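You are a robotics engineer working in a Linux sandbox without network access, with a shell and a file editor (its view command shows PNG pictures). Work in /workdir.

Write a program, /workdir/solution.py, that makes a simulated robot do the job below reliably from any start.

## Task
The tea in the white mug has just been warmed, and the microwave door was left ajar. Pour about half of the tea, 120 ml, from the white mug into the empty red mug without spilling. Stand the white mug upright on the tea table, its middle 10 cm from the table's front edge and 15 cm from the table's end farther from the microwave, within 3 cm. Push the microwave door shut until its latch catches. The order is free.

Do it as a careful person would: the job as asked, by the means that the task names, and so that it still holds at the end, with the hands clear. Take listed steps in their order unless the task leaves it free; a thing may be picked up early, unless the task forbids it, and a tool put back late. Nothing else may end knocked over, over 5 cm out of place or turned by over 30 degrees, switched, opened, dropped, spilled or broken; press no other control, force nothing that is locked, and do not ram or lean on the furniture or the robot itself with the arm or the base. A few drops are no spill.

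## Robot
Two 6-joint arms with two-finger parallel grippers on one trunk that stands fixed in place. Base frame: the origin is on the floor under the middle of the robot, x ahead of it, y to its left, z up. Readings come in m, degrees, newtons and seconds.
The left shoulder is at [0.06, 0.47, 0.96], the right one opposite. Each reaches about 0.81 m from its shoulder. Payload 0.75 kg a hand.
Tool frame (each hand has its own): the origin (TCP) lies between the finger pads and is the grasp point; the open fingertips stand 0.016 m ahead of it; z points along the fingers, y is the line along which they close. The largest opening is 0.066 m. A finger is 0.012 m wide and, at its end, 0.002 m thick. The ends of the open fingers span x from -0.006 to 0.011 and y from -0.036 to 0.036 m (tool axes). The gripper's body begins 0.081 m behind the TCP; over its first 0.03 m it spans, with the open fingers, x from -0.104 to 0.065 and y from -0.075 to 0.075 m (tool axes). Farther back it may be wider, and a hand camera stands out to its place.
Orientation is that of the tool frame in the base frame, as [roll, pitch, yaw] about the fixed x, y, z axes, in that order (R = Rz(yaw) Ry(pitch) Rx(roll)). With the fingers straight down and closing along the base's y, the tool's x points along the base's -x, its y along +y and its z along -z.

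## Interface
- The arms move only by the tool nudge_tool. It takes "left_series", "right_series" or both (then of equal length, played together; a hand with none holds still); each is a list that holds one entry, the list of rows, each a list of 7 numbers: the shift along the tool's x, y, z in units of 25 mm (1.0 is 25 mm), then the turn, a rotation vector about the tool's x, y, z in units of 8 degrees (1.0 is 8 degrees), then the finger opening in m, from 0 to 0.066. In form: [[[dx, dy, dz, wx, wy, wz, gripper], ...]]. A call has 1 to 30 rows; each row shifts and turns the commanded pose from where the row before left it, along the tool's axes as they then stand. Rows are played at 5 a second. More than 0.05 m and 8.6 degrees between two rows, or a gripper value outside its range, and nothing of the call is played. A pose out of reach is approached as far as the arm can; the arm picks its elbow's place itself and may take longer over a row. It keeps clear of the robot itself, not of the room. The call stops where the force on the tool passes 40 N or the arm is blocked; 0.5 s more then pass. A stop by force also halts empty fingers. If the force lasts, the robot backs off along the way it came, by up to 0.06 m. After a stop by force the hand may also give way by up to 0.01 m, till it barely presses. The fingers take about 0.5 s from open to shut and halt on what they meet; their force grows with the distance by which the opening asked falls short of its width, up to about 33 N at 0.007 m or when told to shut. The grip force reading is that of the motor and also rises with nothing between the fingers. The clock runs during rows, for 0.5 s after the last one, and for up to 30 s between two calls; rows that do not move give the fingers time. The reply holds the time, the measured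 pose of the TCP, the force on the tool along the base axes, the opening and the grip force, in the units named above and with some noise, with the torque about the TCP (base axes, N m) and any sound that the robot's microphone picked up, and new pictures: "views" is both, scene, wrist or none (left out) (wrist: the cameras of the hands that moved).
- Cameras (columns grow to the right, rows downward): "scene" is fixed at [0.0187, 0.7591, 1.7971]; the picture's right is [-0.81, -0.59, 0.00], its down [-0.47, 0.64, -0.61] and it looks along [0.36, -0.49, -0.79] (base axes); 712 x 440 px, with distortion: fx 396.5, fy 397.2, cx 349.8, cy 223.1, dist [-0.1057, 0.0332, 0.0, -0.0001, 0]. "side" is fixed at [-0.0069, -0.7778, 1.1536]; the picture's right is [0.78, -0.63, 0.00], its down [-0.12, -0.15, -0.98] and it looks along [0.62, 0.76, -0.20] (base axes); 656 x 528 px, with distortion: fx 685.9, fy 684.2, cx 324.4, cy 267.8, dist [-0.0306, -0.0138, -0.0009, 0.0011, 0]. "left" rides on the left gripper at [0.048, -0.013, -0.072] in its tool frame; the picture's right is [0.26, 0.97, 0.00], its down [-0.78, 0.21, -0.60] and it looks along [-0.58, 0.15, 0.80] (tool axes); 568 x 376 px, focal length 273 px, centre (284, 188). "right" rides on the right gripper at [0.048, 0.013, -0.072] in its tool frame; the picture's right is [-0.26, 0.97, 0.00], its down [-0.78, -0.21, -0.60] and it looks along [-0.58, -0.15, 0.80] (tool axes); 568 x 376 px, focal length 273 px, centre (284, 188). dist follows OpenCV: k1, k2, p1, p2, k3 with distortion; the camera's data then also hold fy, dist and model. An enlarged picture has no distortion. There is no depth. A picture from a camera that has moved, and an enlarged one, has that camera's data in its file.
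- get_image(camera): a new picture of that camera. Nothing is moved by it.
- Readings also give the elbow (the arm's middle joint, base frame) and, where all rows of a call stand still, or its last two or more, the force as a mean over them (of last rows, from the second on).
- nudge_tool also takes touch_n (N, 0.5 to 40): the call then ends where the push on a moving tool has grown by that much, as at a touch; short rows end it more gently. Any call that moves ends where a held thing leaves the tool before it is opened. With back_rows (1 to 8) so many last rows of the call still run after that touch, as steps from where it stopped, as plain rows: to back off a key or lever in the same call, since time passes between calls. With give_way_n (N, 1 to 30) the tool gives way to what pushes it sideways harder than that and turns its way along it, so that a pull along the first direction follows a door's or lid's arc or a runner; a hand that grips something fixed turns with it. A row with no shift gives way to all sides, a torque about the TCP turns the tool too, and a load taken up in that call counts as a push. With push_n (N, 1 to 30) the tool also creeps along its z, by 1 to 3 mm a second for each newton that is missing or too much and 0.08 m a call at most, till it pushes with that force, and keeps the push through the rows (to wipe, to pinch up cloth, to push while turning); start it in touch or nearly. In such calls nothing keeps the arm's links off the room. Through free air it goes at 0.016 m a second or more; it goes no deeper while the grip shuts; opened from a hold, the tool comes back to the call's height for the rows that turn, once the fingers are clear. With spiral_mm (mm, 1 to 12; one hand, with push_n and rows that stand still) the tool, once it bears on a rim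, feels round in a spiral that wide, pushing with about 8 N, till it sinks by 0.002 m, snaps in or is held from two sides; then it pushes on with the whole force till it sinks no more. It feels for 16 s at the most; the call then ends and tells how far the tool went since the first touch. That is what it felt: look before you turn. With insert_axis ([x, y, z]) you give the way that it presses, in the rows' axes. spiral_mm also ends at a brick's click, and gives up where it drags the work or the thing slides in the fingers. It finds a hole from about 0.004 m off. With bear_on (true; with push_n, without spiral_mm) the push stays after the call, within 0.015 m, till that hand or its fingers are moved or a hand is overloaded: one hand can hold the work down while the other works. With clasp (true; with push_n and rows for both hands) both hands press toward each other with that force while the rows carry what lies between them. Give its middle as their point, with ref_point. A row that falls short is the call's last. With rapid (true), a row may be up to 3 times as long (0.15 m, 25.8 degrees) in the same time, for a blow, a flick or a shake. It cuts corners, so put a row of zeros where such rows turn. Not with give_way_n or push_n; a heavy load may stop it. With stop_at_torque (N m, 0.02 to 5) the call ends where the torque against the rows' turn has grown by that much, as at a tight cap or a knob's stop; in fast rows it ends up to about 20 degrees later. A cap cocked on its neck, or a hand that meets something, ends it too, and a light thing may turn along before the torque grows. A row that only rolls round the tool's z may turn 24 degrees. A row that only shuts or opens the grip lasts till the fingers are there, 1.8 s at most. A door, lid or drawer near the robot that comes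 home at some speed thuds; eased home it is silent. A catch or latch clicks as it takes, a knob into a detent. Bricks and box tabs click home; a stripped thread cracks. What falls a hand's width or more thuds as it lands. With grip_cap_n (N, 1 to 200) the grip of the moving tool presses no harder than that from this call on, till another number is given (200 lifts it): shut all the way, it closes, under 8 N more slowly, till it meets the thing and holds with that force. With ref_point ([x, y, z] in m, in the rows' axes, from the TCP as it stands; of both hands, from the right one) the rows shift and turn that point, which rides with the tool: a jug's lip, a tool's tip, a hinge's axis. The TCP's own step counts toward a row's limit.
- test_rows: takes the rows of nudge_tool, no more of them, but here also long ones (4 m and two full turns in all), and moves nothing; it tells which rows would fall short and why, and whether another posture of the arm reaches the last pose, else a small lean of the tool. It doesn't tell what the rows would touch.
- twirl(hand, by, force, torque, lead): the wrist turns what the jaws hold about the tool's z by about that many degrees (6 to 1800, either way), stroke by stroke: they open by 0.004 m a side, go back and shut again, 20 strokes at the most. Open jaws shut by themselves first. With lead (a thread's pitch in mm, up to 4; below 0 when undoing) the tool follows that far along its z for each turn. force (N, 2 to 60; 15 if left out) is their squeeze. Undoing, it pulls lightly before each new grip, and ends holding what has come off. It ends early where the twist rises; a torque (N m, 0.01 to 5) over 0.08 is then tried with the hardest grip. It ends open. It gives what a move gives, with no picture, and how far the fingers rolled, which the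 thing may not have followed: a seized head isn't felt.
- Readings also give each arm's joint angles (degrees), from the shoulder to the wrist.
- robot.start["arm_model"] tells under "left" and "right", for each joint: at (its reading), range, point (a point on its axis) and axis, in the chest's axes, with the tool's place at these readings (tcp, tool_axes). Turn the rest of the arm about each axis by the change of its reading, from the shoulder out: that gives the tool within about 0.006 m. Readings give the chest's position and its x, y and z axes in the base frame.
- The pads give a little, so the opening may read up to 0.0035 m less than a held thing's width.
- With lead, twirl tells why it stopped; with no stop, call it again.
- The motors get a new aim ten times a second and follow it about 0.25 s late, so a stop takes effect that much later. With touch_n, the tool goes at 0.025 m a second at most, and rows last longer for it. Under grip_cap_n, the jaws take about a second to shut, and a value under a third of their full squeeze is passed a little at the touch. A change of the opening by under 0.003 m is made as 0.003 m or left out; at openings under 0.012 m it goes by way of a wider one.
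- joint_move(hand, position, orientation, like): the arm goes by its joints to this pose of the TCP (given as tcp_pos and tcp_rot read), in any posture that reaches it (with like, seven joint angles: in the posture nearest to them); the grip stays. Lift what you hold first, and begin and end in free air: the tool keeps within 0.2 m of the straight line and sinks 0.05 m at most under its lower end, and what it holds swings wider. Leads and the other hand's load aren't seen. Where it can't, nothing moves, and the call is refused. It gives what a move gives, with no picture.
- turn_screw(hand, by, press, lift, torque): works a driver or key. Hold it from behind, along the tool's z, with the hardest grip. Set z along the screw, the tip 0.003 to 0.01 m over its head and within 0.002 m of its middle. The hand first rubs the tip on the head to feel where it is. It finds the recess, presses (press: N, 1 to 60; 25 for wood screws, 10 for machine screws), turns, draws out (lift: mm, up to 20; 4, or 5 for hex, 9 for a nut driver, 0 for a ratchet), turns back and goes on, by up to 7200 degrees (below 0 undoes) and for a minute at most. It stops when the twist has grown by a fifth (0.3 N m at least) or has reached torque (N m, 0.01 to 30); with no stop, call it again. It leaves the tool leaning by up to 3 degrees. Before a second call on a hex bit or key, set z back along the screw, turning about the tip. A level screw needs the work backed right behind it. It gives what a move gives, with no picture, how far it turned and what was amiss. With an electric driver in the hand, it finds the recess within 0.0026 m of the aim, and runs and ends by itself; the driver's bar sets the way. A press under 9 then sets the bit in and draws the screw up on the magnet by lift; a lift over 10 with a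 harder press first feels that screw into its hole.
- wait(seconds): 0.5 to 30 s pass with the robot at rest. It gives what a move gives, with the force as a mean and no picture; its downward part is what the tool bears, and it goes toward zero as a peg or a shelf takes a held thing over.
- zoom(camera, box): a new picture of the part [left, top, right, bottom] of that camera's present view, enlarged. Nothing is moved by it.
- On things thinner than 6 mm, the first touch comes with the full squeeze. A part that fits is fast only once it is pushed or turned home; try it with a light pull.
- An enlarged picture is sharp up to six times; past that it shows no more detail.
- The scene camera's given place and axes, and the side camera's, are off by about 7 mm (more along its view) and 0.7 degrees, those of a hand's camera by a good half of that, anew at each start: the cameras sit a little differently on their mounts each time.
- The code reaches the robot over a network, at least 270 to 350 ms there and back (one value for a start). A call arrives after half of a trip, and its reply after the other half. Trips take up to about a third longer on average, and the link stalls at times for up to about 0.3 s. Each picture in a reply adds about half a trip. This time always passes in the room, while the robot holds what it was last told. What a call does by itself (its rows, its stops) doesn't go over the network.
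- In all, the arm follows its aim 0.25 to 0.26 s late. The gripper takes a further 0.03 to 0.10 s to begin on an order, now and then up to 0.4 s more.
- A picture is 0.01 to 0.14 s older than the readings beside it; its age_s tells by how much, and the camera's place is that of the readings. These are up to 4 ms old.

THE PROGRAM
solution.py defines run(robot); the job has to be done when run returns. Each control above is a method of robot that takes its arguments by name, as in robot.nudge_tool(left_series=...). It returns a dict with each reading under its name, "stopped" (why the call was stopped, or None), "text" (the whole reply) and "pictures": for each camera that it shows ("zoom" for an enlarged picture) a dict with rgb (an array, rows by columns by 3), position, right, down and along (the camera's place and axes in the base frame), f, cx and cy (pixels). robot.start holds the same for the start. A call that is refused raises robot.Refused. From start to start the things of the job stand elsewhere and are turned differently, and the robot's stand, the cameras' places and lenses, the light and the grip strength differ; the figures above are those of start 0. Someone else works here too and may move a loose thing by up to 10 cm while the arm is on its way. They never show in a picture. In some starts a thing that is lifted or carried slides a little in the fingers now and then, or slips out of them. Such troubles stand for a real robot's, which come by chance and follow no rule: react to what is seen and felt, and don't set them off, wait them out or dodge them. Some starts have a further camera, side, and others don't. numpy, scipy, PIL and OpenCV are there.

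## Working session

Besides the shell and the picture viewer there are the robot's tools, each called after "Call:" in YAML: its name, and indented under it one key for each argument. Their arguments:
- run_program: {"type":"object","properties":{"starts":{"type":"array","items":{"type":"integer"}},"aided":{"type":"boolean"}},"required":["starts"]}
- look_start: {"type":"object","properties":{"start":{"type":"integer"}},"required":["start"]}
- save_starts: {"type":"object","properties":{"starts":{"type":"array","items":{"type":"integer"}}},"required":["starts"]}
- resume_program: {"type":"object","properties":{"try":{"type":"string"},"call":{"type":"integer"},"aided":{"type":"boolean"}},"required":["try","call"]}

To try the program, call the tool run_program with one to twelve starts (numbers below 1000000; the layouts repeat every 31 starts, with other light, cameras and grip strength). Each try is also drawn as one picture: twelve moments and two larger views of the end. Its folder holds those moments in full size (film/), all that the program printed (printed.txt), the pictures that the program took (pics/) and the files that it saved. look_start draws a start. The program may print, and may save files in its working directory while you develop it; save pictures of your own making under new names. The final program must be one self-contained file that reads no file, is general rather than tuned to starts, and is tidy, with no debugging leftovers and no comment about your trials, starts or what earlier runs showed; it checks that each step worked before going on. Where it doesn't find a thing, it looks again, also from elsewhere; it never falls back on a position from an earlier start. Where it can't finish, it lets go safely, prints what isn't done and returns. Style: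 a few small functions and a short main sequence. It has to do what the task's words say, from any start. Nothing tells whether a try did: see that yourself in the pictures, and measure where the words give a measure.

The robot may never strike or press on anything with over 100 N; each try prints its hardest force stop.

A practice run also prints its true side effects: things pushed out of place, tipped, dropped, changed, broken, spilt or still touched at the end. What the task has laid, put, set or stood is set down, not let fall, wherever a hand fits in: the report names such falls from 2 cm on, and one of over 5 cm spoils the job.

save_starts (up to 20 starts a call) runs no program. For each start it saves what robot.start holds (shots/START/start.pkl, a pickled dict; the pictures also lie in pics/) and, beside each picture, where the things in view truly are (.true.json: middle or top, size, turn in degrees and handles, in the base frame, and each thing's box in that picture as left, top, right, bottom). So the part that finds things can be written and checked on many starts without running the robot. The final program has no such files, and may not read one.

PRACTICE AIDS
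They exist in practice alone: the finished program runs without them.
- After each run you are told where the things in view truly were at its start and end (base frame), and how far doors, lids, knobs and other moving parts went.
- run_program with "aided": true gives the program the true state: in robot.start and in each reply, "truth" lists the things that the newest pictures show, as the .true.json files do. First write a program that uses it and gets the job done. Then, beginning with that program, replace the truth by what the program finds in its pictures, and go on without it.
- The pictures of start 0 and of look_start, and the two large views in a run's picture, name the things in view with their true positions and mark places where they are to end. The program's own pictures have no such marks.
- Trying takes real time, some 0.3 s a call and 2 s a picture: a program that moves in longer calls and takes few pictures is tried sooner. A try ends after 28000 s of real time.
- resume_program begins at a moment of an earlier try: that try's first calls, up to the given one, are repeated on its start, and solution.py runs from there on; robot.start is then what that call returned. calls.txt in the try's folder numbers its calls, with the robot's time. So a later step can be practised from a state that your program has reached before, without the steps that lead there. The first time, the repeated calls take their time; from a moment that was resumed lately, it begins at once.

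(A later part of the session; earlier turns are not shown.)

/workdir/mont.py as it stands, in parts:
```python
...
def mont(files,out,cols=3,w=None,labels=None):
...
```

View /workdir/v/a.png

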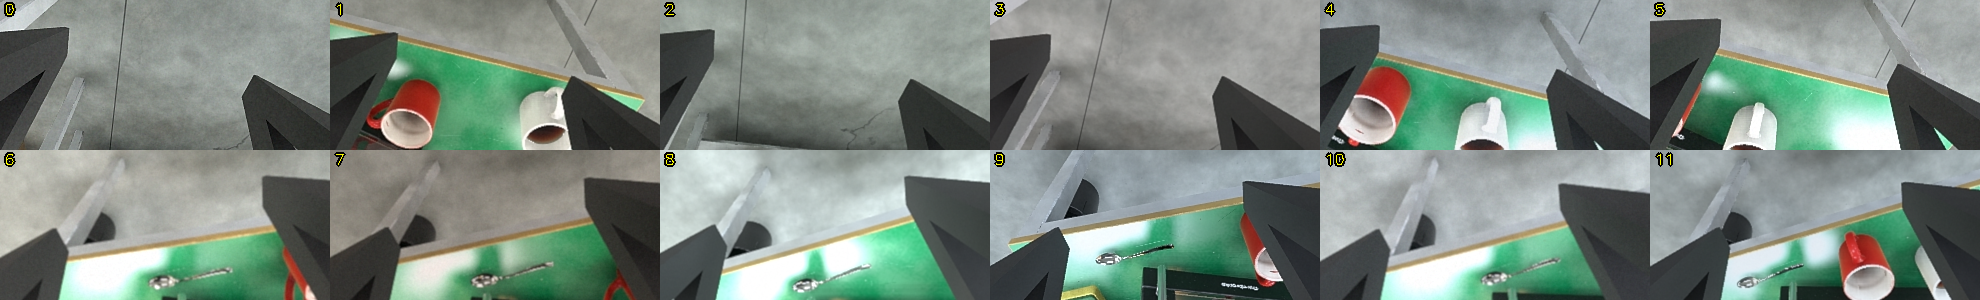

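```bash
cd /workdir; ls; cat lib0.py; echo ------; cat e5.py; echo -----; cat mont.py; cat pr.sh
```

```text
an1.py
an2.py
an3.py
an4.py
e1.py
e2.py
e3.py
e4.py
e5.py
lib0.py
mont.py
pics
pr.sh
runs
shots
solution.py
start0
summ.py
v
import pickle, re, time
import numpy as np, cv2
from scipy.spatial.transform import Rotation as Rot
np.set_printoptions(precision=4, suppress=True, linewidth=200)

def rpy(a): return Rot.from_euler('xyz', a, degrees=True).as_matrix()
def rotv(v): return Rot.from_rotvec(np.radians(v)).as_matrix()
def logr(R): return np.degrees(Rot.from_matrix(R).as_rotvec())
def aim(yaw, pitch, roll=0):
    "tool z at heading yaw, pitch below level; roll 0: closing level, camera below"
    return rotv([0,0,yaw]) @ rotv([0,pitch,0]) @ np.array([[0,0,1.],[0,1,0],[-1,0,0]]) @ rotv([0,0,roll])

class Rig:
    def __init__(s, robot):
        s.robot=robot; s.last=robot.start; s.log=[]
        s.cmd={h:s.pose(h) for h in('left','right')}
        s.gap={h:0.066 for h in s.cmd}
    def pose(s,h): return np.array(s.last[h+'_tcp_pos']), rpy(s.last[h+'_tcp_rot'])
    def call(s,name,tag='',**kw):
        r=getattr(s.robot,name)(**kw)
        if 'left_tcp_pos' in r: s.last=r
        s.log.append((name,tag,kw,r,{h:(p.copy(),R.copy()) for h,(p,R) in s.cmd.items()}))
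        return r
    def rows(s,h,poses,step=0.03,turn=7,gap=None):
        p,R=s.cmd[h]; out=[]
        g=s.gap[h] if gap is None else gap
        for p1,R1 in poses:
            p0,R0=p,R; w=logr(R0.T@R1)
            n=max(1,int(np.ceil(max(np.linalg.norm(p1-p0)/step,np.linalg.norm(w)/turn))))
            for k in range(1,n+1):
                pk=p0+(p1-p0)*k/n; Rk=R0@rotv(w*k/n)
                out.append([*(R.T@(pk-p)/0.025),*(logr(R.T@Rk)/8),g]); p,R=pk,Rk
        s.cmd[h]=(p,R); s.gap[h]=g
        return [[float(x) for x in r] for r in out]
    def go(s,h,p=None,R=None,step=0.03,turn=7,gap=None,tag='',**kw):
        p=s.cmd[h][0] if p is None else np.array(p,float); R=s.cmd[h][1] if R is None else R
        rows=s.rows(h,[(p,R)],step,turn,gap)
        while rows:
            part,rows=rows[:30],rows[30:]
            k=dict(kw)
            if rows: k.pop('views',None)
            r=s.call('nudge_tool',tag,**{h+'_series':[part]},**k)
            if r['stopped']: print('STOPPED',r['stopped']); break
        s.show(h,tag)
        return r
    def show(s,h,tag=''):
        pm,Rm=s.pose(h); p,R=s.cmd[h]; r=s.last
        print(f"{tag} t={r['time']} {h} cmd {p} err {(pm-p)*1000} mm {logr(Rm@R.T).round(1)} deg F {r[h+'_force']} T {r[h+'_torque']} gap {r[h+'_finger_gap']} {r[h+'_grip_force']} q {r[h+'_joint angles']}")
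    def save(s): pickle.dump((s.robot.start,s.log),open('log.pkl','wb'))

def project(pic,P):
    P=np.atleast_2d(P)-pic['position']
    x,y,z=P@pic['right'],P@pic['down'],P@pic['along']
    x,y=x/z,y/z
    d=pic.get('dist')
    if d is not None:
        r2=x*x+y*y; k=1+d[0]*r2+d[1]*r2**2+d[4]*r2**3
        x,y=x*k+2*d[2]*x*y+d[3]*(r2+2*x*x),y*k+d[2]*(r2+2*y*y)+2*d[3]*x*y
    return np.c_[pic['cx']+pic['f']*x,pic['cy']+pic.get('fy',pic['f'])*y]

class Kin:
    def __init__(s,start,h):
        m=start['arm_model'][h]; k=[0,1,3,4,5,6]
        s.at=np.array(m['at'])[k]; s.pt=np.array(m['point'])[k]+start['chest position']; s.ax=np.array(m['axis'])[k]
        s.ax/=np.linalg.norm(s.ax,axis=1)[:,None]
        s.rng=np.array(m['range'])[k]; s.p=np.array(m['tcp'])+start['chest position']; s.R=np.array(m['tool_axes']).T
        s.R=Rot.from_matrix(s.R).as_matrix()
    def fk(s,q,jac=False):
        R=np.eye(3);t=np.zeros(3);A=[];P=[]
        for a,c,d in zip(s.ax,s.pt,q-s.at):
            A.append(R@a);P.append(R@c+t)
            Q=rotv(a*d); t=t+R@(c-Q@c); R=R@Q
        p=R@s.p+t
        if jac: return p,R@s.R,np.r_[np.cross(A,p-np.array(P)).T,np.array(A).T],np.array(P)
        return p,R@s.R
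    def ik(s,p,R,q):
        q=np.array(q,float)
        for i in range(60):
            p0,R0,J,_=s.fk(q,True); e=np.r_[p-p0,np.radians(logr(R@R0.T))]
            if np.abs(e).max()<1e-5: break
            d=np.degrees(np.linalg.solve(J.T@J+1e-5*np.eye(6),J.T@e)); q+=d*min(1,15/np.abs(d).max())
        return q,np.abs(e).max()
def q7(q): return [float(x) for x in np.insert(q,2,0)]

def exact(g,h,p,R,n=3,tol=0.0015,tag='',step=0.02,**kw):
    p=np.array(p,float)
    pm,Rm=g.pose(h); pc,Rc=g.cmd[h]
    g.go(h,p,R,step=step,tag=tag,**kw)
    for i in range(n):
        pm,Rm=g.pose(h); pc,Rc=g.cmd[h]
        if np.linalg.norm(p-pm)<tol: break
        g.go(h,pc+(p-pm),R@Rm.T@Rc,tag=tag+' fix')
def jmove(g,h,p,R,like):
    r=g.call('joint_move',hand=h,position=[float(x) for x in p],orientation=[float(x) for x in Rot.from_matrix(R).as_euler('xyz',degrees=True)],like=q7(like))
    g.cmd[h]=(np.array(p,float),R); print(r['stopped'],r['text'][:200] if r['stopped'] else ''); g.show(h,'jm')
def mugs(r):
    m=[t for t in r['truth'] if t['name']=='mug']
    return m
def axis(t):
    d=np.array([np.cos(np.radians(t['yaw'])),np.sin(np.radians(t['yaw'])),0])
    A=np.array(t['centre'])-0.019*d; A[2]=t['foot_top_z'][0]
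    return A,d
def look(g,cam,P,size=0.11):
    pic=g.robot.start['pictures'][cam]
    u,v=project(pic,P)[0]; w=size*pic['f']/np.linalg.norm(P-pic['position']); H,W=pic['rgb'].shape[:2]
    b=[max(0,int(u-w*1.3)),max(0,int(v-w)),min(W,int(u+w*1.3)),min(H,int(v+w))]
    if b[2]-b[0]<10 or b[3]-b[1]<10: return g.call('get_image',camera=cam)
    return g.call('zoom',camera=cam,box=b)

def wrap_ik(K,p,R,seeds):
    best=None
    for s in seeds:
        q,e=K.ik(np.array(p,float),R,s); q=(q+180)%360-180
        m=np.minimum(q-K.rng[:,0],K.rng[:,1]-q).min()
        if e<1e-3 and m>0: return q
    return None
def safe_jmove(g,h,p,R,branch=1):
    K=Kin(g.robot.start,h); q0=np.delete(g.last[h+'_joint angles'],2)
    seeds=[[q0[0],20,90,a,branch*70,b] for a in(0,90,-90,170) for b in (0,90,-90,170)]
    sol=[]
    for s in seeds:
        q=wrap_ik(K,p,R,[s])
        if q is not None and np.sign(q[4])==branch: sol.append(q); break
    if not sol: print('no ik',h,p); return False
    try: jmove(g,h,p,R,sol[0])
    except g.robot.Refused as e: print('refused',e); return False
    return True
------
def run(robot):
    g=Rig(robot)
    try:
        ms=mugs(g.call('get_image',camera='scene')); ms=mugs(robot.start)
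        A,d=axis(ms[0]); B,_=axis(ms[1])
        g.go('right',[0.33,-0.35,1.15],aim(0,90),views='wrist',tag='r1')
        for y,yaw in((0.05,0),(0.35,0)):
            g.go('left',[0.33,y,1.15],aim(yaw,90),views='wrist',tag='s')
        g.go('left',[0.42,0.45,1.0],aim(0,90),views='wrist',tag='corner')
        g.go('left',[0.46,A[1]+0.12,1.02],aim(-60,90),views='wrist',tag='over')
        g.go('left',[0.46,A[1]+0.08,0.98],aim(-75,75),views='wrist',tag='over')
        R=rotv([0,-25,0])@aim(-90,25); P=A+d*0.068+[0,0,0.04]
        if safe_jmove(g,'left',P-R[:,2]*0.13+[0,0,0.08],R,-1):
            for s in (0.14,0.09,0.05):
                g.go('left',P-R[:,2]*s,R,views='wrist',tag='pre',gap=0.066)
            g.go('left',P-R[:,2]*0.045,R,views='wrist',tag='pre',gap=0.026)
            g.go('left',P-R[:,2]*0.15+[0,0,0.1],R,tag='up')
        g.go('right',[0.36,-0.15,1.12],aim(0,90),views='wrist',tag='r2')
        g.go('right',[0.36,-0.15,1.05],aim(20,60),views='wrist',tag='r3')
        az=np.degrees(np.arctan2(B[1]+0.47,B[0]-0.06)); u=np.array([np.cos(np.radians(az)),np.sin(np.radians(az)),0])
        for roll in (150,-150):
            if safe_jmove(g,'right',B-u*0.10+[-0.03,0,0.28],aim(az,40,roll),1):
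                r=g.call('get_image',camera='right'); pic=r['pictures']['right']; uv=project(pic,B+[0,0,0.07])[0]
                g.call('zoom',camera='right',box=[int(max(0,uv[0]-100)),int(max(0,uv[1]-66)),int(min(568,uv[0]+100)),int(min(376,uv[1]+66))])
                break
    finally:
        g.save()
-----
import sys,cv2,numpy as np
def mont(files,out,cols=3,w=None,labels=None):
    ims=[cv2.imread(f) if isinstance(f,str) else f for f in files]
    if w: ims=[cv2.resize(i,(w,int(i.shape[0]*w/i.shape[1])),interpolation=cv2.INTER_AREA if w<i.shape[1] else cv2.INTER_CUBIC) for i in ims]
    H=max(i.shape[0] for i in ims);W=max(i.shape[1] for i in ims)
    rows=(len(ims)+cols-1)//cols
    M=np.zeros((rows*H,cols*W,3),np.uint8)
    for k,i in enumerate(ims):
        r,c=divmod(k,cols);M[r*H:r*H+i.shape[0],c*W:c*W+i.shape[1]]=i
        lab=labels[k] if labels else (files[k][-32:] if isinstance(files[k],str) else str(k))
        cv2.putText(M,lab,(c*W+4,r*H+14),0,0.5,(0,0,0),3);cv2.putText(M,lab,(c*W+4,r*H+14),0,0.5,(0,255,255),1)
    cv2.imwrite(out,M)
if __name__=='__main__':
    mont(sys.argv[4:],sys.argv[1],int(sys.argv[2]),int(sys.argv[3]) or None)
#!/bin/bash
# compact view of printed.txt
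sed -E "s/'size': \[[^]]*\], //g; s/'handles': \[\[[^]]*\]\]//g; s/, \{'name': 'mug'.*//; s/'name': 'mug', //; s/ q \[.*//; s/ T \[[^]]*\]//" $1/printed.txt
```

View /workdir/start0/pics/000_scene.png

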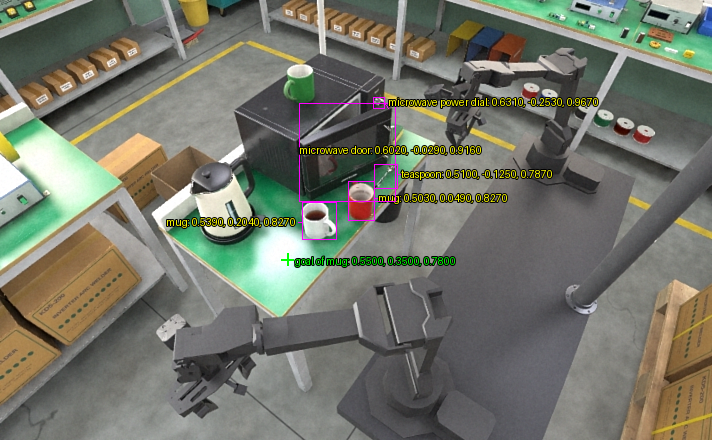

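```bash
cd /workdir; ls runs runs/007_start0/pics; cat summ.py; python summ.py | head -40; python mont.py v/a.png 4 480 $(ls runs/007_start0/pics/*.png | head -20)
```

```text
runs:
003_start0
004_start7
005_start7
006_start7
007_start0
007_start18
007_start2
007_start5
007_start9

runs/007_start0/pics:
000_left.json
000_left.png
000_right.json
000_right.png
000_scene.json
000_scene.png
000_side.json
000_side.png
001_scene.json
001_scene.png
002_right.json
002_right.png
003_left.json
003_left.png
005_left.json
005_left.png
006_left.json
006_left.png
008_left.json
008_left.png
009_left.json
009_left.png
012_left.json
012_left.png
013_left.json
013_left.png
014_left.json
014_left.png
015_left.json
015_left.png
018_right.json
018_right.png
019_right.json
019_right.png
022_right.json
022_right.png
023_zoom.json
023_zoom.png
import json,pickle,sys,glob,os
import numpy as np
for s in sorted(int(x) for x in os.listdir('shots')):
    d=pickle.load(open(f'shots/{s}/start.pkl','rb'))
    th={}
    L=[]
    for f in glob.glob(f'shots/{s}/pics/*.true.json'):
        for t in json.load(open(f))['things']:
            t.pop('box',None)
            if t not in L: L.append(t)
    print('==',s,list(d['pictures']),'L',d['left_tcp_pos'],'R',d['right_tcp_pos'],'chest',d['chest position'],d['chest axes'][0], 'cam',d['pictures']['scene']['position'])
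    for t in L:
        if t['name']=='mug': print('   mug',t['centre'],t['size'],t['yaw'],t['foot_top_z'])
        elif t['name']=='tea table': print('   table',t['top'],t['size'],t['yaw'])
        elif t['name']=='microwave door': print('   door',t['centre'],t['handles'],t['axis'],t['pivot'],t['now'])
        elif 'dial' in t['name']: pass
        else: print('  ',t['name'],t.get('centre'),t.get('yaw'))
== 0 ['scene', 'right', 'left', 'side'] L [0.3154, 0.7299, 1.0674] R [0.2721, -0.1004, 1.0806] chest [-0.0001, -0.0001, 0.96] [1.0, 0.0004, 0.0] cam [0.0187 0.7591 1.7971]
   mug [0.539, 0.204, 0.827] [0.116, 0.078, 0.095] -180.0 [0.78, 0.875]
   mug [0.503, 0.049, 0.827] [0.116, 0.078, 0.095] -36.0 [0.78, 0.875]
   table [0.56, 0.05, 0.78] [0.84, 0.19] 90.0
   door [0.602, -0.029, 0.916] [[0.507, -0.138, 0.916]] [0.0, 0.0, -1.0] [0.644, 0.128, 0.91] 20.0
   teaspoon [0.51, -0.125, 0.787] -90.0
== 1 ['scene', 'right', 'left', 'side'] L [0.3048, 0.1812, 1.1168] R [0.2813, -0.0699, 1.0802] chest [0.0001, 0.0001, 0.9599] [1.0, 0.0004, 0.0] cam [ 1.0046 -0.2842  1.713 ]
   mug [0.498, 0.325, 0.827] [0.116, 0.078, 0.095] -180.0 [0.78, 0.875]
   mug [0.555, 0.089, 0.827] [0.116, 0.078, 0.095] -75.0 [0.78, 0.875]
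   table [0.56, 0.05, 0.78] [0.84, 0.19] 90.0
   door [0.602, -0.029, 0.916] [[0.507, -0.138, 0.916]] [0.0, 0.0, -1.0] [0.644, 0.128, 0.91] 20.0
   teaspoon [0.51, -0.099, 0.787] -90.0
== 2 ['scene', 'right', 'left', 'side'] L [0.3247, 0.7209, 1.0705] R [0.2767, -0.0876, 1.0806] chest [0.0, -0.0001, 0.96] [1.0, 0.0004, 0.0] cam [0.0481 0.6699 1.8759]
   mug [0.52, 0.268, 0.827] [0.116, 0.078, 0.095] -180.0 [0.78, 0.875]
   mug [0.558, 0.093, 0.827] [0.116, 0.078, 0.095] 46.0 [0.78, 0.875]
   table [0.56, 0.0, 0.78] [0.84, 0.19] 90.0
   door [0.602, -0.079, 0.916] [[0.507, -0.188, 0.916]] [0.0, 0.0, -1.0] [0.644, 0.078, 0.91] 20.0
   teaspoon [0.51, -0.156, 0.787] -90.0
== 3 ['scene', 'right', 'left', 'side'] L [0.3188, 0.7271, 1.0676] R [0.2706, -0.1021, 1.0812] chest [-0.0002, 0.0, 0.96] [1.0, 0.0, 0.0] cam [-0.0511  0.8575  1.6642]
   mug [0.526, 0.192, 0.827] [0.116, 0.078, 0.095] 180.0 [0.78, 0.875]
   mug [0.504, 0.025, 0.827] [0.116, 0.078, 0.095] -14.0 [0.78, 0.875]
   table [0.56, 0.05, 0.78] [0.84, 0.19] 90.0
   door [0.602, -0.029, 0.916] [[0.507, -0.138, 0.916]] [0.0, 0.0, -1.0] [0.644, 0.128, 0.91] 20.0
   teaspoon [0.51, -0.186, 0.787] -90.0
== 4 ['scene', 'right', 'left', 'side'] L [0.31, 0.1722, 1.0812] R [0.2619, -0.1247, 1.0822] chest [-0.0, -0.0, 0.9601] [1.0, 0.0004, 0.0] cam [0.2006 1.0604 1.796 ]
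   mug [0.501, 0.23, 0.827] [0.116, 0.078, 0.095] -180.0 [0.78, 0.875]
   mug [0.516, 0.06, 0.827] [0.116, 0.078, 0.095] -21.0 [0.78, 0.875]
   table [0.56, 0.05, 0.78] [0.84, 0.19] 90.0
   door [0.602, -0.029, 0.916] [[0.507, -0.138, 0.916]] [0.0, 0.0, -1.0] [0.644, 0.128, 0.91] 20.0
   teaspoon [0.51, -0.119, 0.787] -90.0
== 5 ['scene', 'right', 'left', 'side'] L [0.2882, 0.0356, 1.0805] R [0.2567, -0.1351, 1.1265] chest [-0.0, -0.0, 0.9602] [1.0, 0.0, 0.0] cam [0.0584 0.9574 1.7369]
   mug [0.547, 0.023, 0.827] [0.116, 0.078, 0.095] 180.0 [0.78, 0.875]
   mug [0.495, -0.114, 0.827] [0.116, 0.078, 0.095] -173.0 [0.78, 0.875]
   table [0.56, -0.05, 0.78] [0.84, 0.19] 90.0
   door [0.602, -0.129, 0.916] [[0.507, -0.238, 0.916]] [0.0, 0.0, -1.0] [0.644, 0.028, 0.91] 20.0
== 6 ['scene', 'right', 'left', 'side'] L [0.3071, 0.7383, 1.0677] R [0.2808, -0.07, 1.0801] chest [0.0, -0.0, 0.96] [1.0, 0.0, 0.0] cam [0.1707 1.0011 1.6377]
   mug [0.547, 0.238, 0.827] [0.116, 0.078, 0.095] 180.0 [0.78, 0.875]
   mug [0.569, 0.119, 0.827] [0.116, 0.078, 0.095] -98.0 [0.78, 0.875]
   table [0.56, 0.05, 0.78] [0.84, 0.19] 90.0
   door [0.602, -0.029, 0.916] [[0.507, -0.138, 0.916]] [0.0, 0.0, -1.0] [0.644, 0.128, 0.91] 20.0Traceback (most recent call last):
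  File "/workdir/summ.py", line 13, in <module>
    if t['name']=='mug': print('   mug',t['centre'],t['size'],t['yaw'],t['foot_top_z'])
                         ~~~~~^^^^^^^^^^^^^^^^^^^^^^^^^^^^^^^^^^^^^^^^^^^^^^^^^^^^^^^^^
BrokenPipeError: [Errno 32] Broken pipe
```

View /workdir/v/a.png

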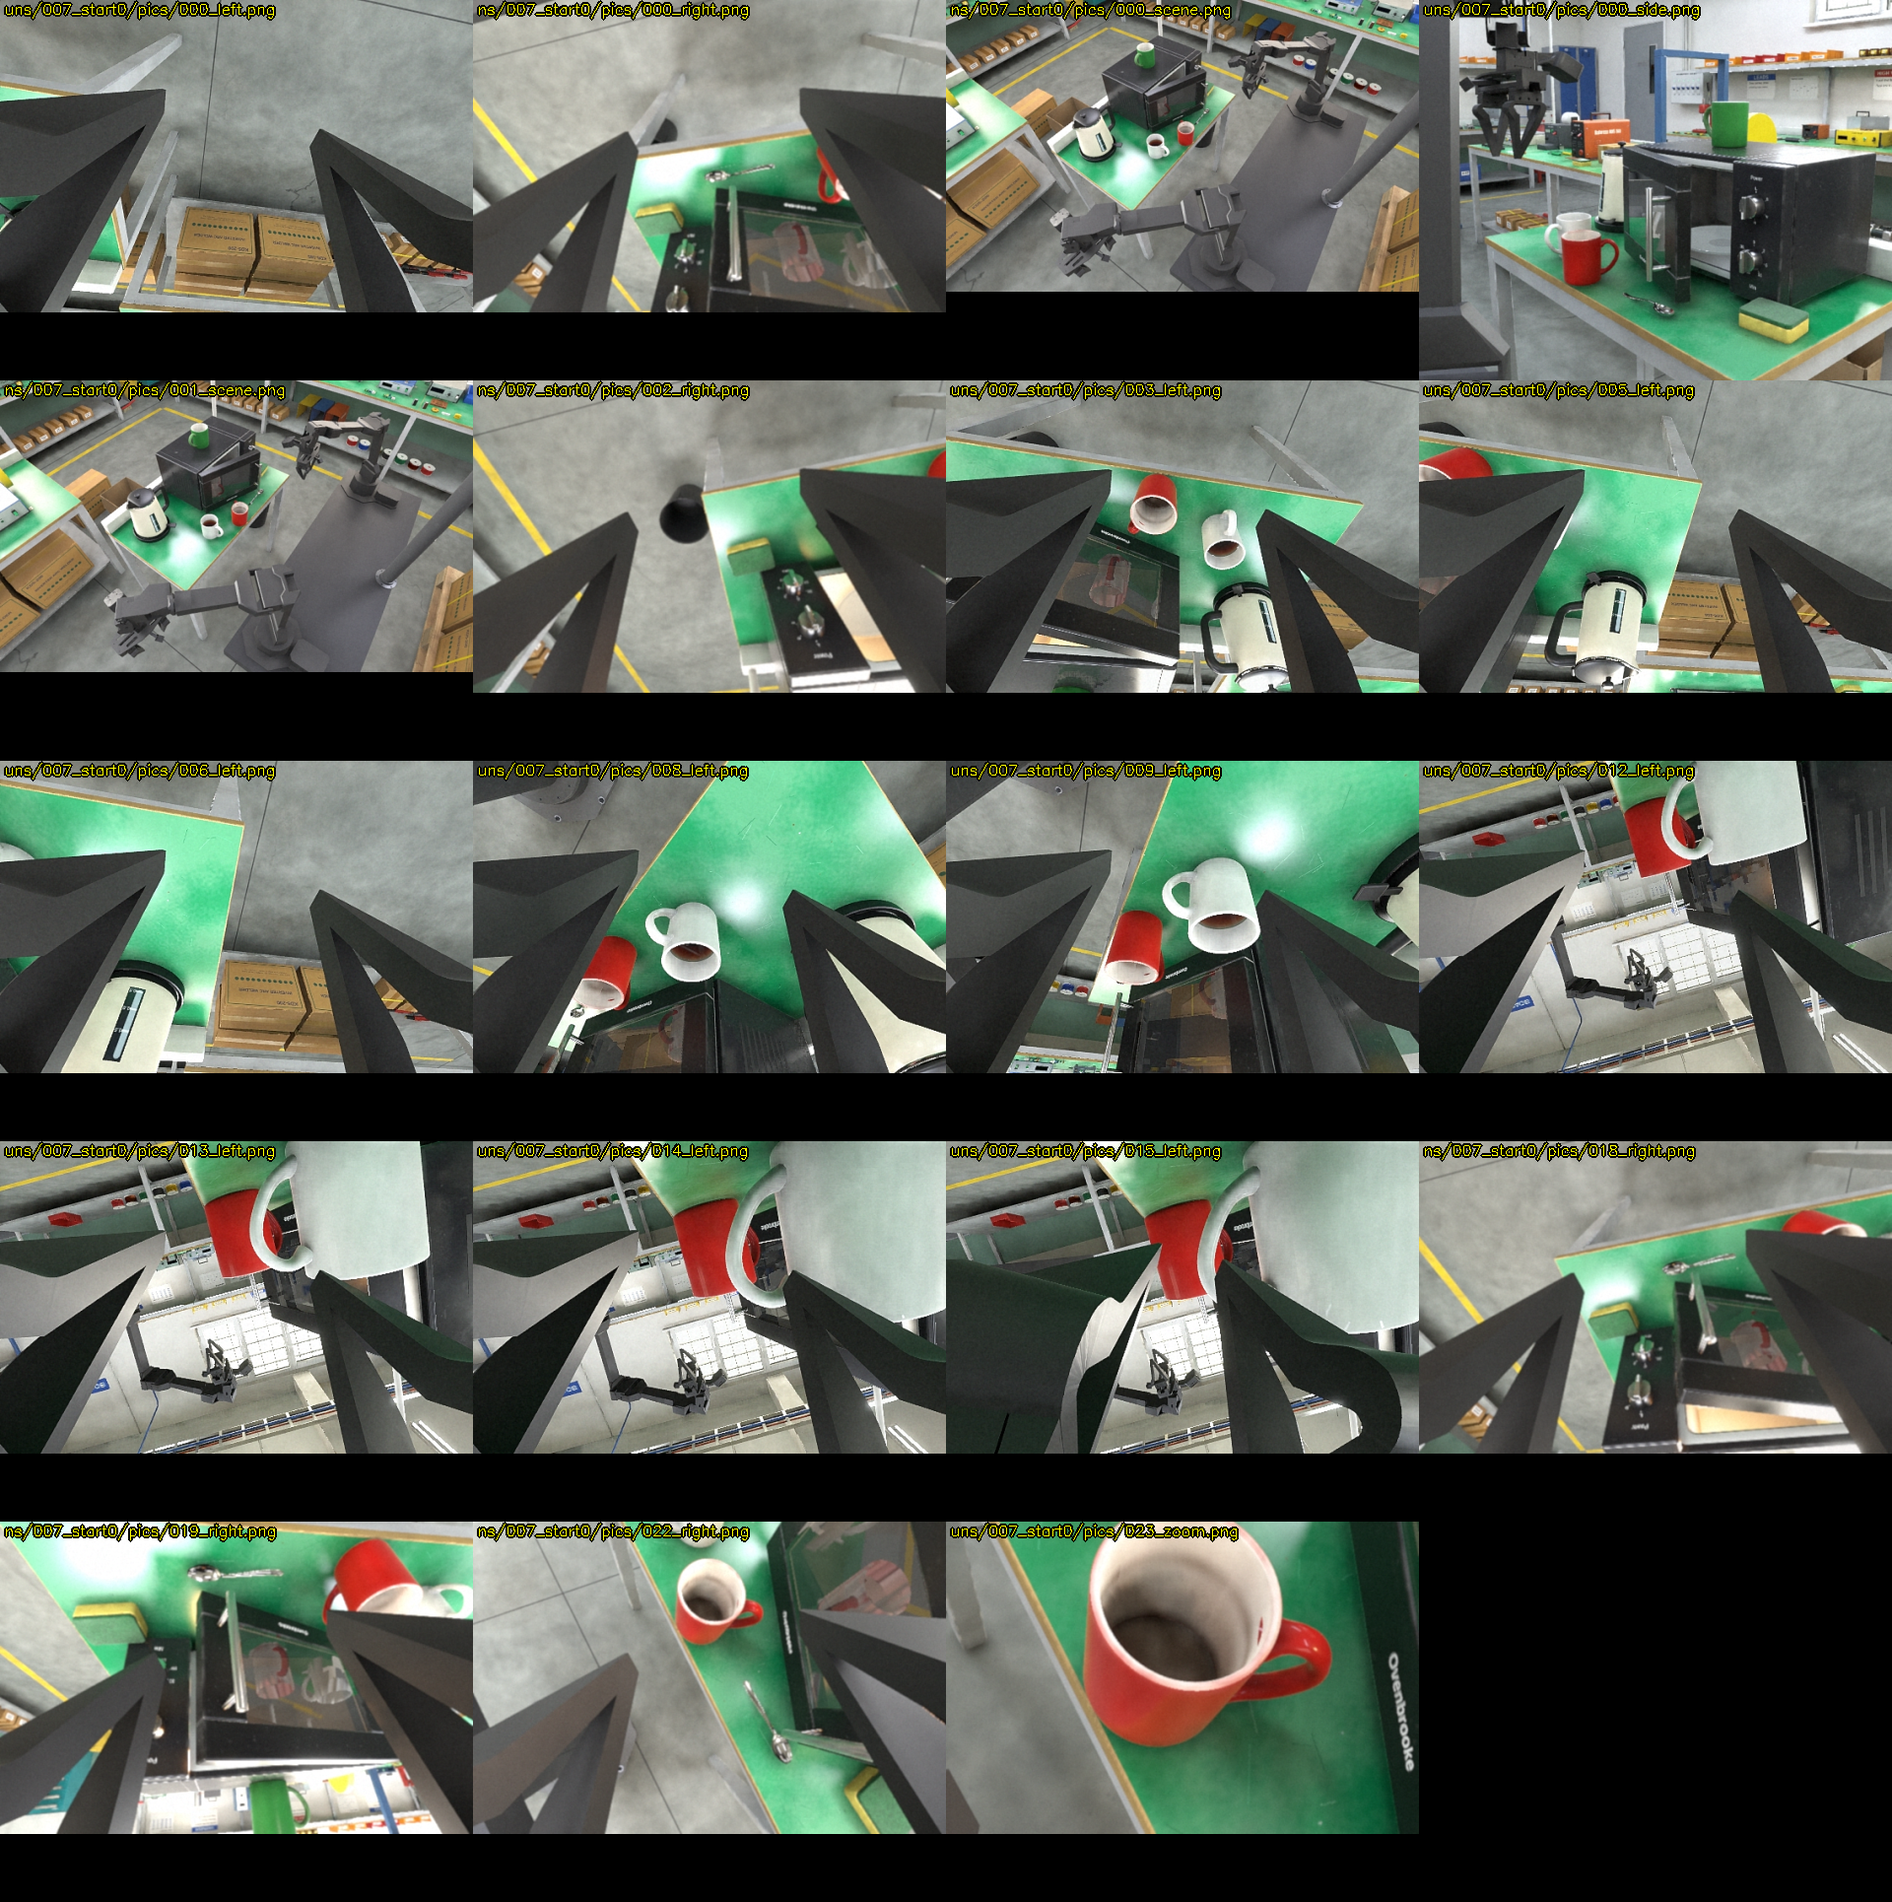

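```bash
cd /workdir; cat > ed.py <<'EOF'
from lib0 import *
from scipy.ndimage import map_coordinates
HANDLE=np.array([(39,72),(44,78),(52,80),(62,76),(69.5,67),(72.5,56),(71,44),(65,32),(56,22),(47,17.5),(39,16)])/1000
def unit(v): return v/np.linalg.norm(v,axis=-1,keepdims=True)
def ring(r,z,a): return np.c_[r*np.cos(a),r*np.sin(a),np.full(len(a),z)], np.c_[-np.sin(a),np.cos(a),0*a]
def line(a,b,n): 
    a,b=np.array(a,float),np.array(b,float)
    return np.linspace(a,b,n),np.tile(unit(b-a),(n,1))
def join(*parts): return tuple(np.concatenate(x) for x in zip(*parts))
def mug_edges(eye,R=0.039,H=0.095,handle=True):
    az=np.arctan2(eye[1],eye[0]); half=np.arccos(R/np.hypot(*eye[:2]))
    top=ring(R,H-0.001,np.linspace(0,2*np.pi,48,endpoint=False)) if eye[2]>H else ring(R,H-0.001,az+np.linspace(-half,half,24))
    parts=[top,ring(R-0.001,0.001,az+np.linspace(-half,half,20)*0.9)]
    for s in(-1,1):
        x,y=R*np.cos(az+s*half),R*np.sin(az+s*half); parts.append(line([x,y,0.008],[x,y,H-0.005],14))
    if handle:
        k=np.linspace(1,9,20); c=np.c_[np.interp(k,range(11),HANDLE[:,0]),0*k,np.interp(k,range(11),HANDLE[:,1])]
        t=unit(np.gradient(c,axis=0)); n=unit(np.cross(t,eye-c)); m=np.cross(t,[0,1,0])
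        a,b=(n*m).sum(1)[:,None]*0.0042,n[:,1:2]*0.0068
        off=(a*0.0042*m+b*0.0068*np.array([0,1,0]))/np.hypot(a,b)
        P,T=np.r_[c+off,c-off],np.r_[t,t]
        d=unit((eye-P)); s=np.linspace(0,0.15,30)[:,None,None]; Q=P+s*d
        hid=((np.hypot(Q[...,0],Q[...,1])<R)&(Q[...,2]<H)).any(0)
        parts.append((P[~hid],T[~hid]))
    return join(*parts)
def axes(pic): return np.c_[pic['right'],pic['down'],pic['along']]
def proj(pic,C,R,P):
    q=(P-C)@R; return np.c_[pic['cx']+pic['f']*q[:,0]/q[:,2],pic['cy']+pic['f']*q[:,1]/q[:,2]],q[:,2]
def lab(pic,s=0.8):
    L=cv2.cvtColor(pic['rgb'].astype(np.float32)/255,cv2.COLOR_RGB2Lab)
    return cv2.GaussianBlur(L,(0,0),s)
def sample(im,uv):
    return cv2.remap(im,uv[...,0].astype(np.float32),uv[...,1].astype(np.float32),cv2.INTER_LINEAR,borderMode=cv2.BORDER_REPLICATE)
def load(run):
    return pickle.load(open(f'runs/{run}/log.pkl','rb'))
EOF
cat > t1.py <<'EOF'
from ed import *
from mont import mont
st,log=load('007_start0')
print(st['truth'])
p=st['pictures']['left']; print({k:v for k,v in p.items() if k!='rgb'})
ims=[]
for s in (2,5,9,18):
    st,log=load(f'007_start{s}')
    L=[r['pictures'][c]['rgb'][:,:,::-1].copy() for n,tag,kw,r,cmd in log for c in r.get('pictures',{}) if tag in('s','over','r2') or n=='zoom']
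    ims+= [L[0],L[2],L[4],L[-1]]
mont(ims,'v/a.png',4,450)
EOF
python t1.py
```

```text
[{'name': 'mug', 'centre': [0.539, 0.204, 0.827], 'size': [0.116, 0.078, 0.095], 'yaw': -180.0, 'tilt': 0, 'foot_top_z': [0.78, 0.875], 'handles': [[0.485, 0.204, 0.835]]}, {'name': 'mug', 'centre': [0.503, 0.049, 0.827], 'size': [0.116, 0.078, 0.095], 'yaw': -36.0, 'tilt': 0, 'foot_top_z': [0.78, 0.875], 'handles': [[0.547, 0.017, 0.835]]}, {'name': 'tea table', 'top': [0.56, 0.05, 0.78], 'size': [0.84, 0.19], 'yaw': 90.0}, {'name': 'microwave door', 'centre': [0.602, -0.029, 0.916], 'handles': [[0.507, -0.138, 0.916]], 'moves': 'turns', 'axis': [0.0, 0.0, -1.0], 'pivot': [0.644, 0.128, 0.91], 'now': 20.0, 'shut_open': [0.0, 100.0]}, {'name': 'teaspoon', 'centre': [0.51, -0.125, 0.787], 'size': [0.14, 0.029, 0.014], 'yaw': -90.0, 'tilt': 0, 'foot_top_z': [0.78, 0.794], 'handles': [[0.51, -0.105, 0.787]]}, {'name': 'microwave power dial', 'centre': [0.631, -0.253, 0.967], 'handles': [[0.63, -0.253, 0.967]], 'moves': 'turns', 'axis': [1.0, 0.0, 0.0], 'pivot': [0.644, -0.253, 0.967], 'now': 180.0, 'shut_open': [0.0, 180.0]}, {'name': 'microwave timer dial', 'centre': [0.631, -0.253, 0.874], 'handles': [[0.63, -0.253, 0.874]], 'moves': 'turns', 'axis': [1.0, 0.0, 0.0], 'pivot': [0.644, -0.253, 0.874], 'now': 0.0, 'shut_open': [0.0, 300.0]}]
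{'position': array([0.268 , 0.7186, 1.1413]), 'right': array([-0.2583,  0.966 , -0.016 ]), 'down': array([0.7915, 0.2211, 0.5698]), 'along': array([ 0.554 ,  0.1345, -0.8216]), 'f': 273.3, 'cx': 284.0, 'cy': 188.0, 'age_s': 0.043}
```

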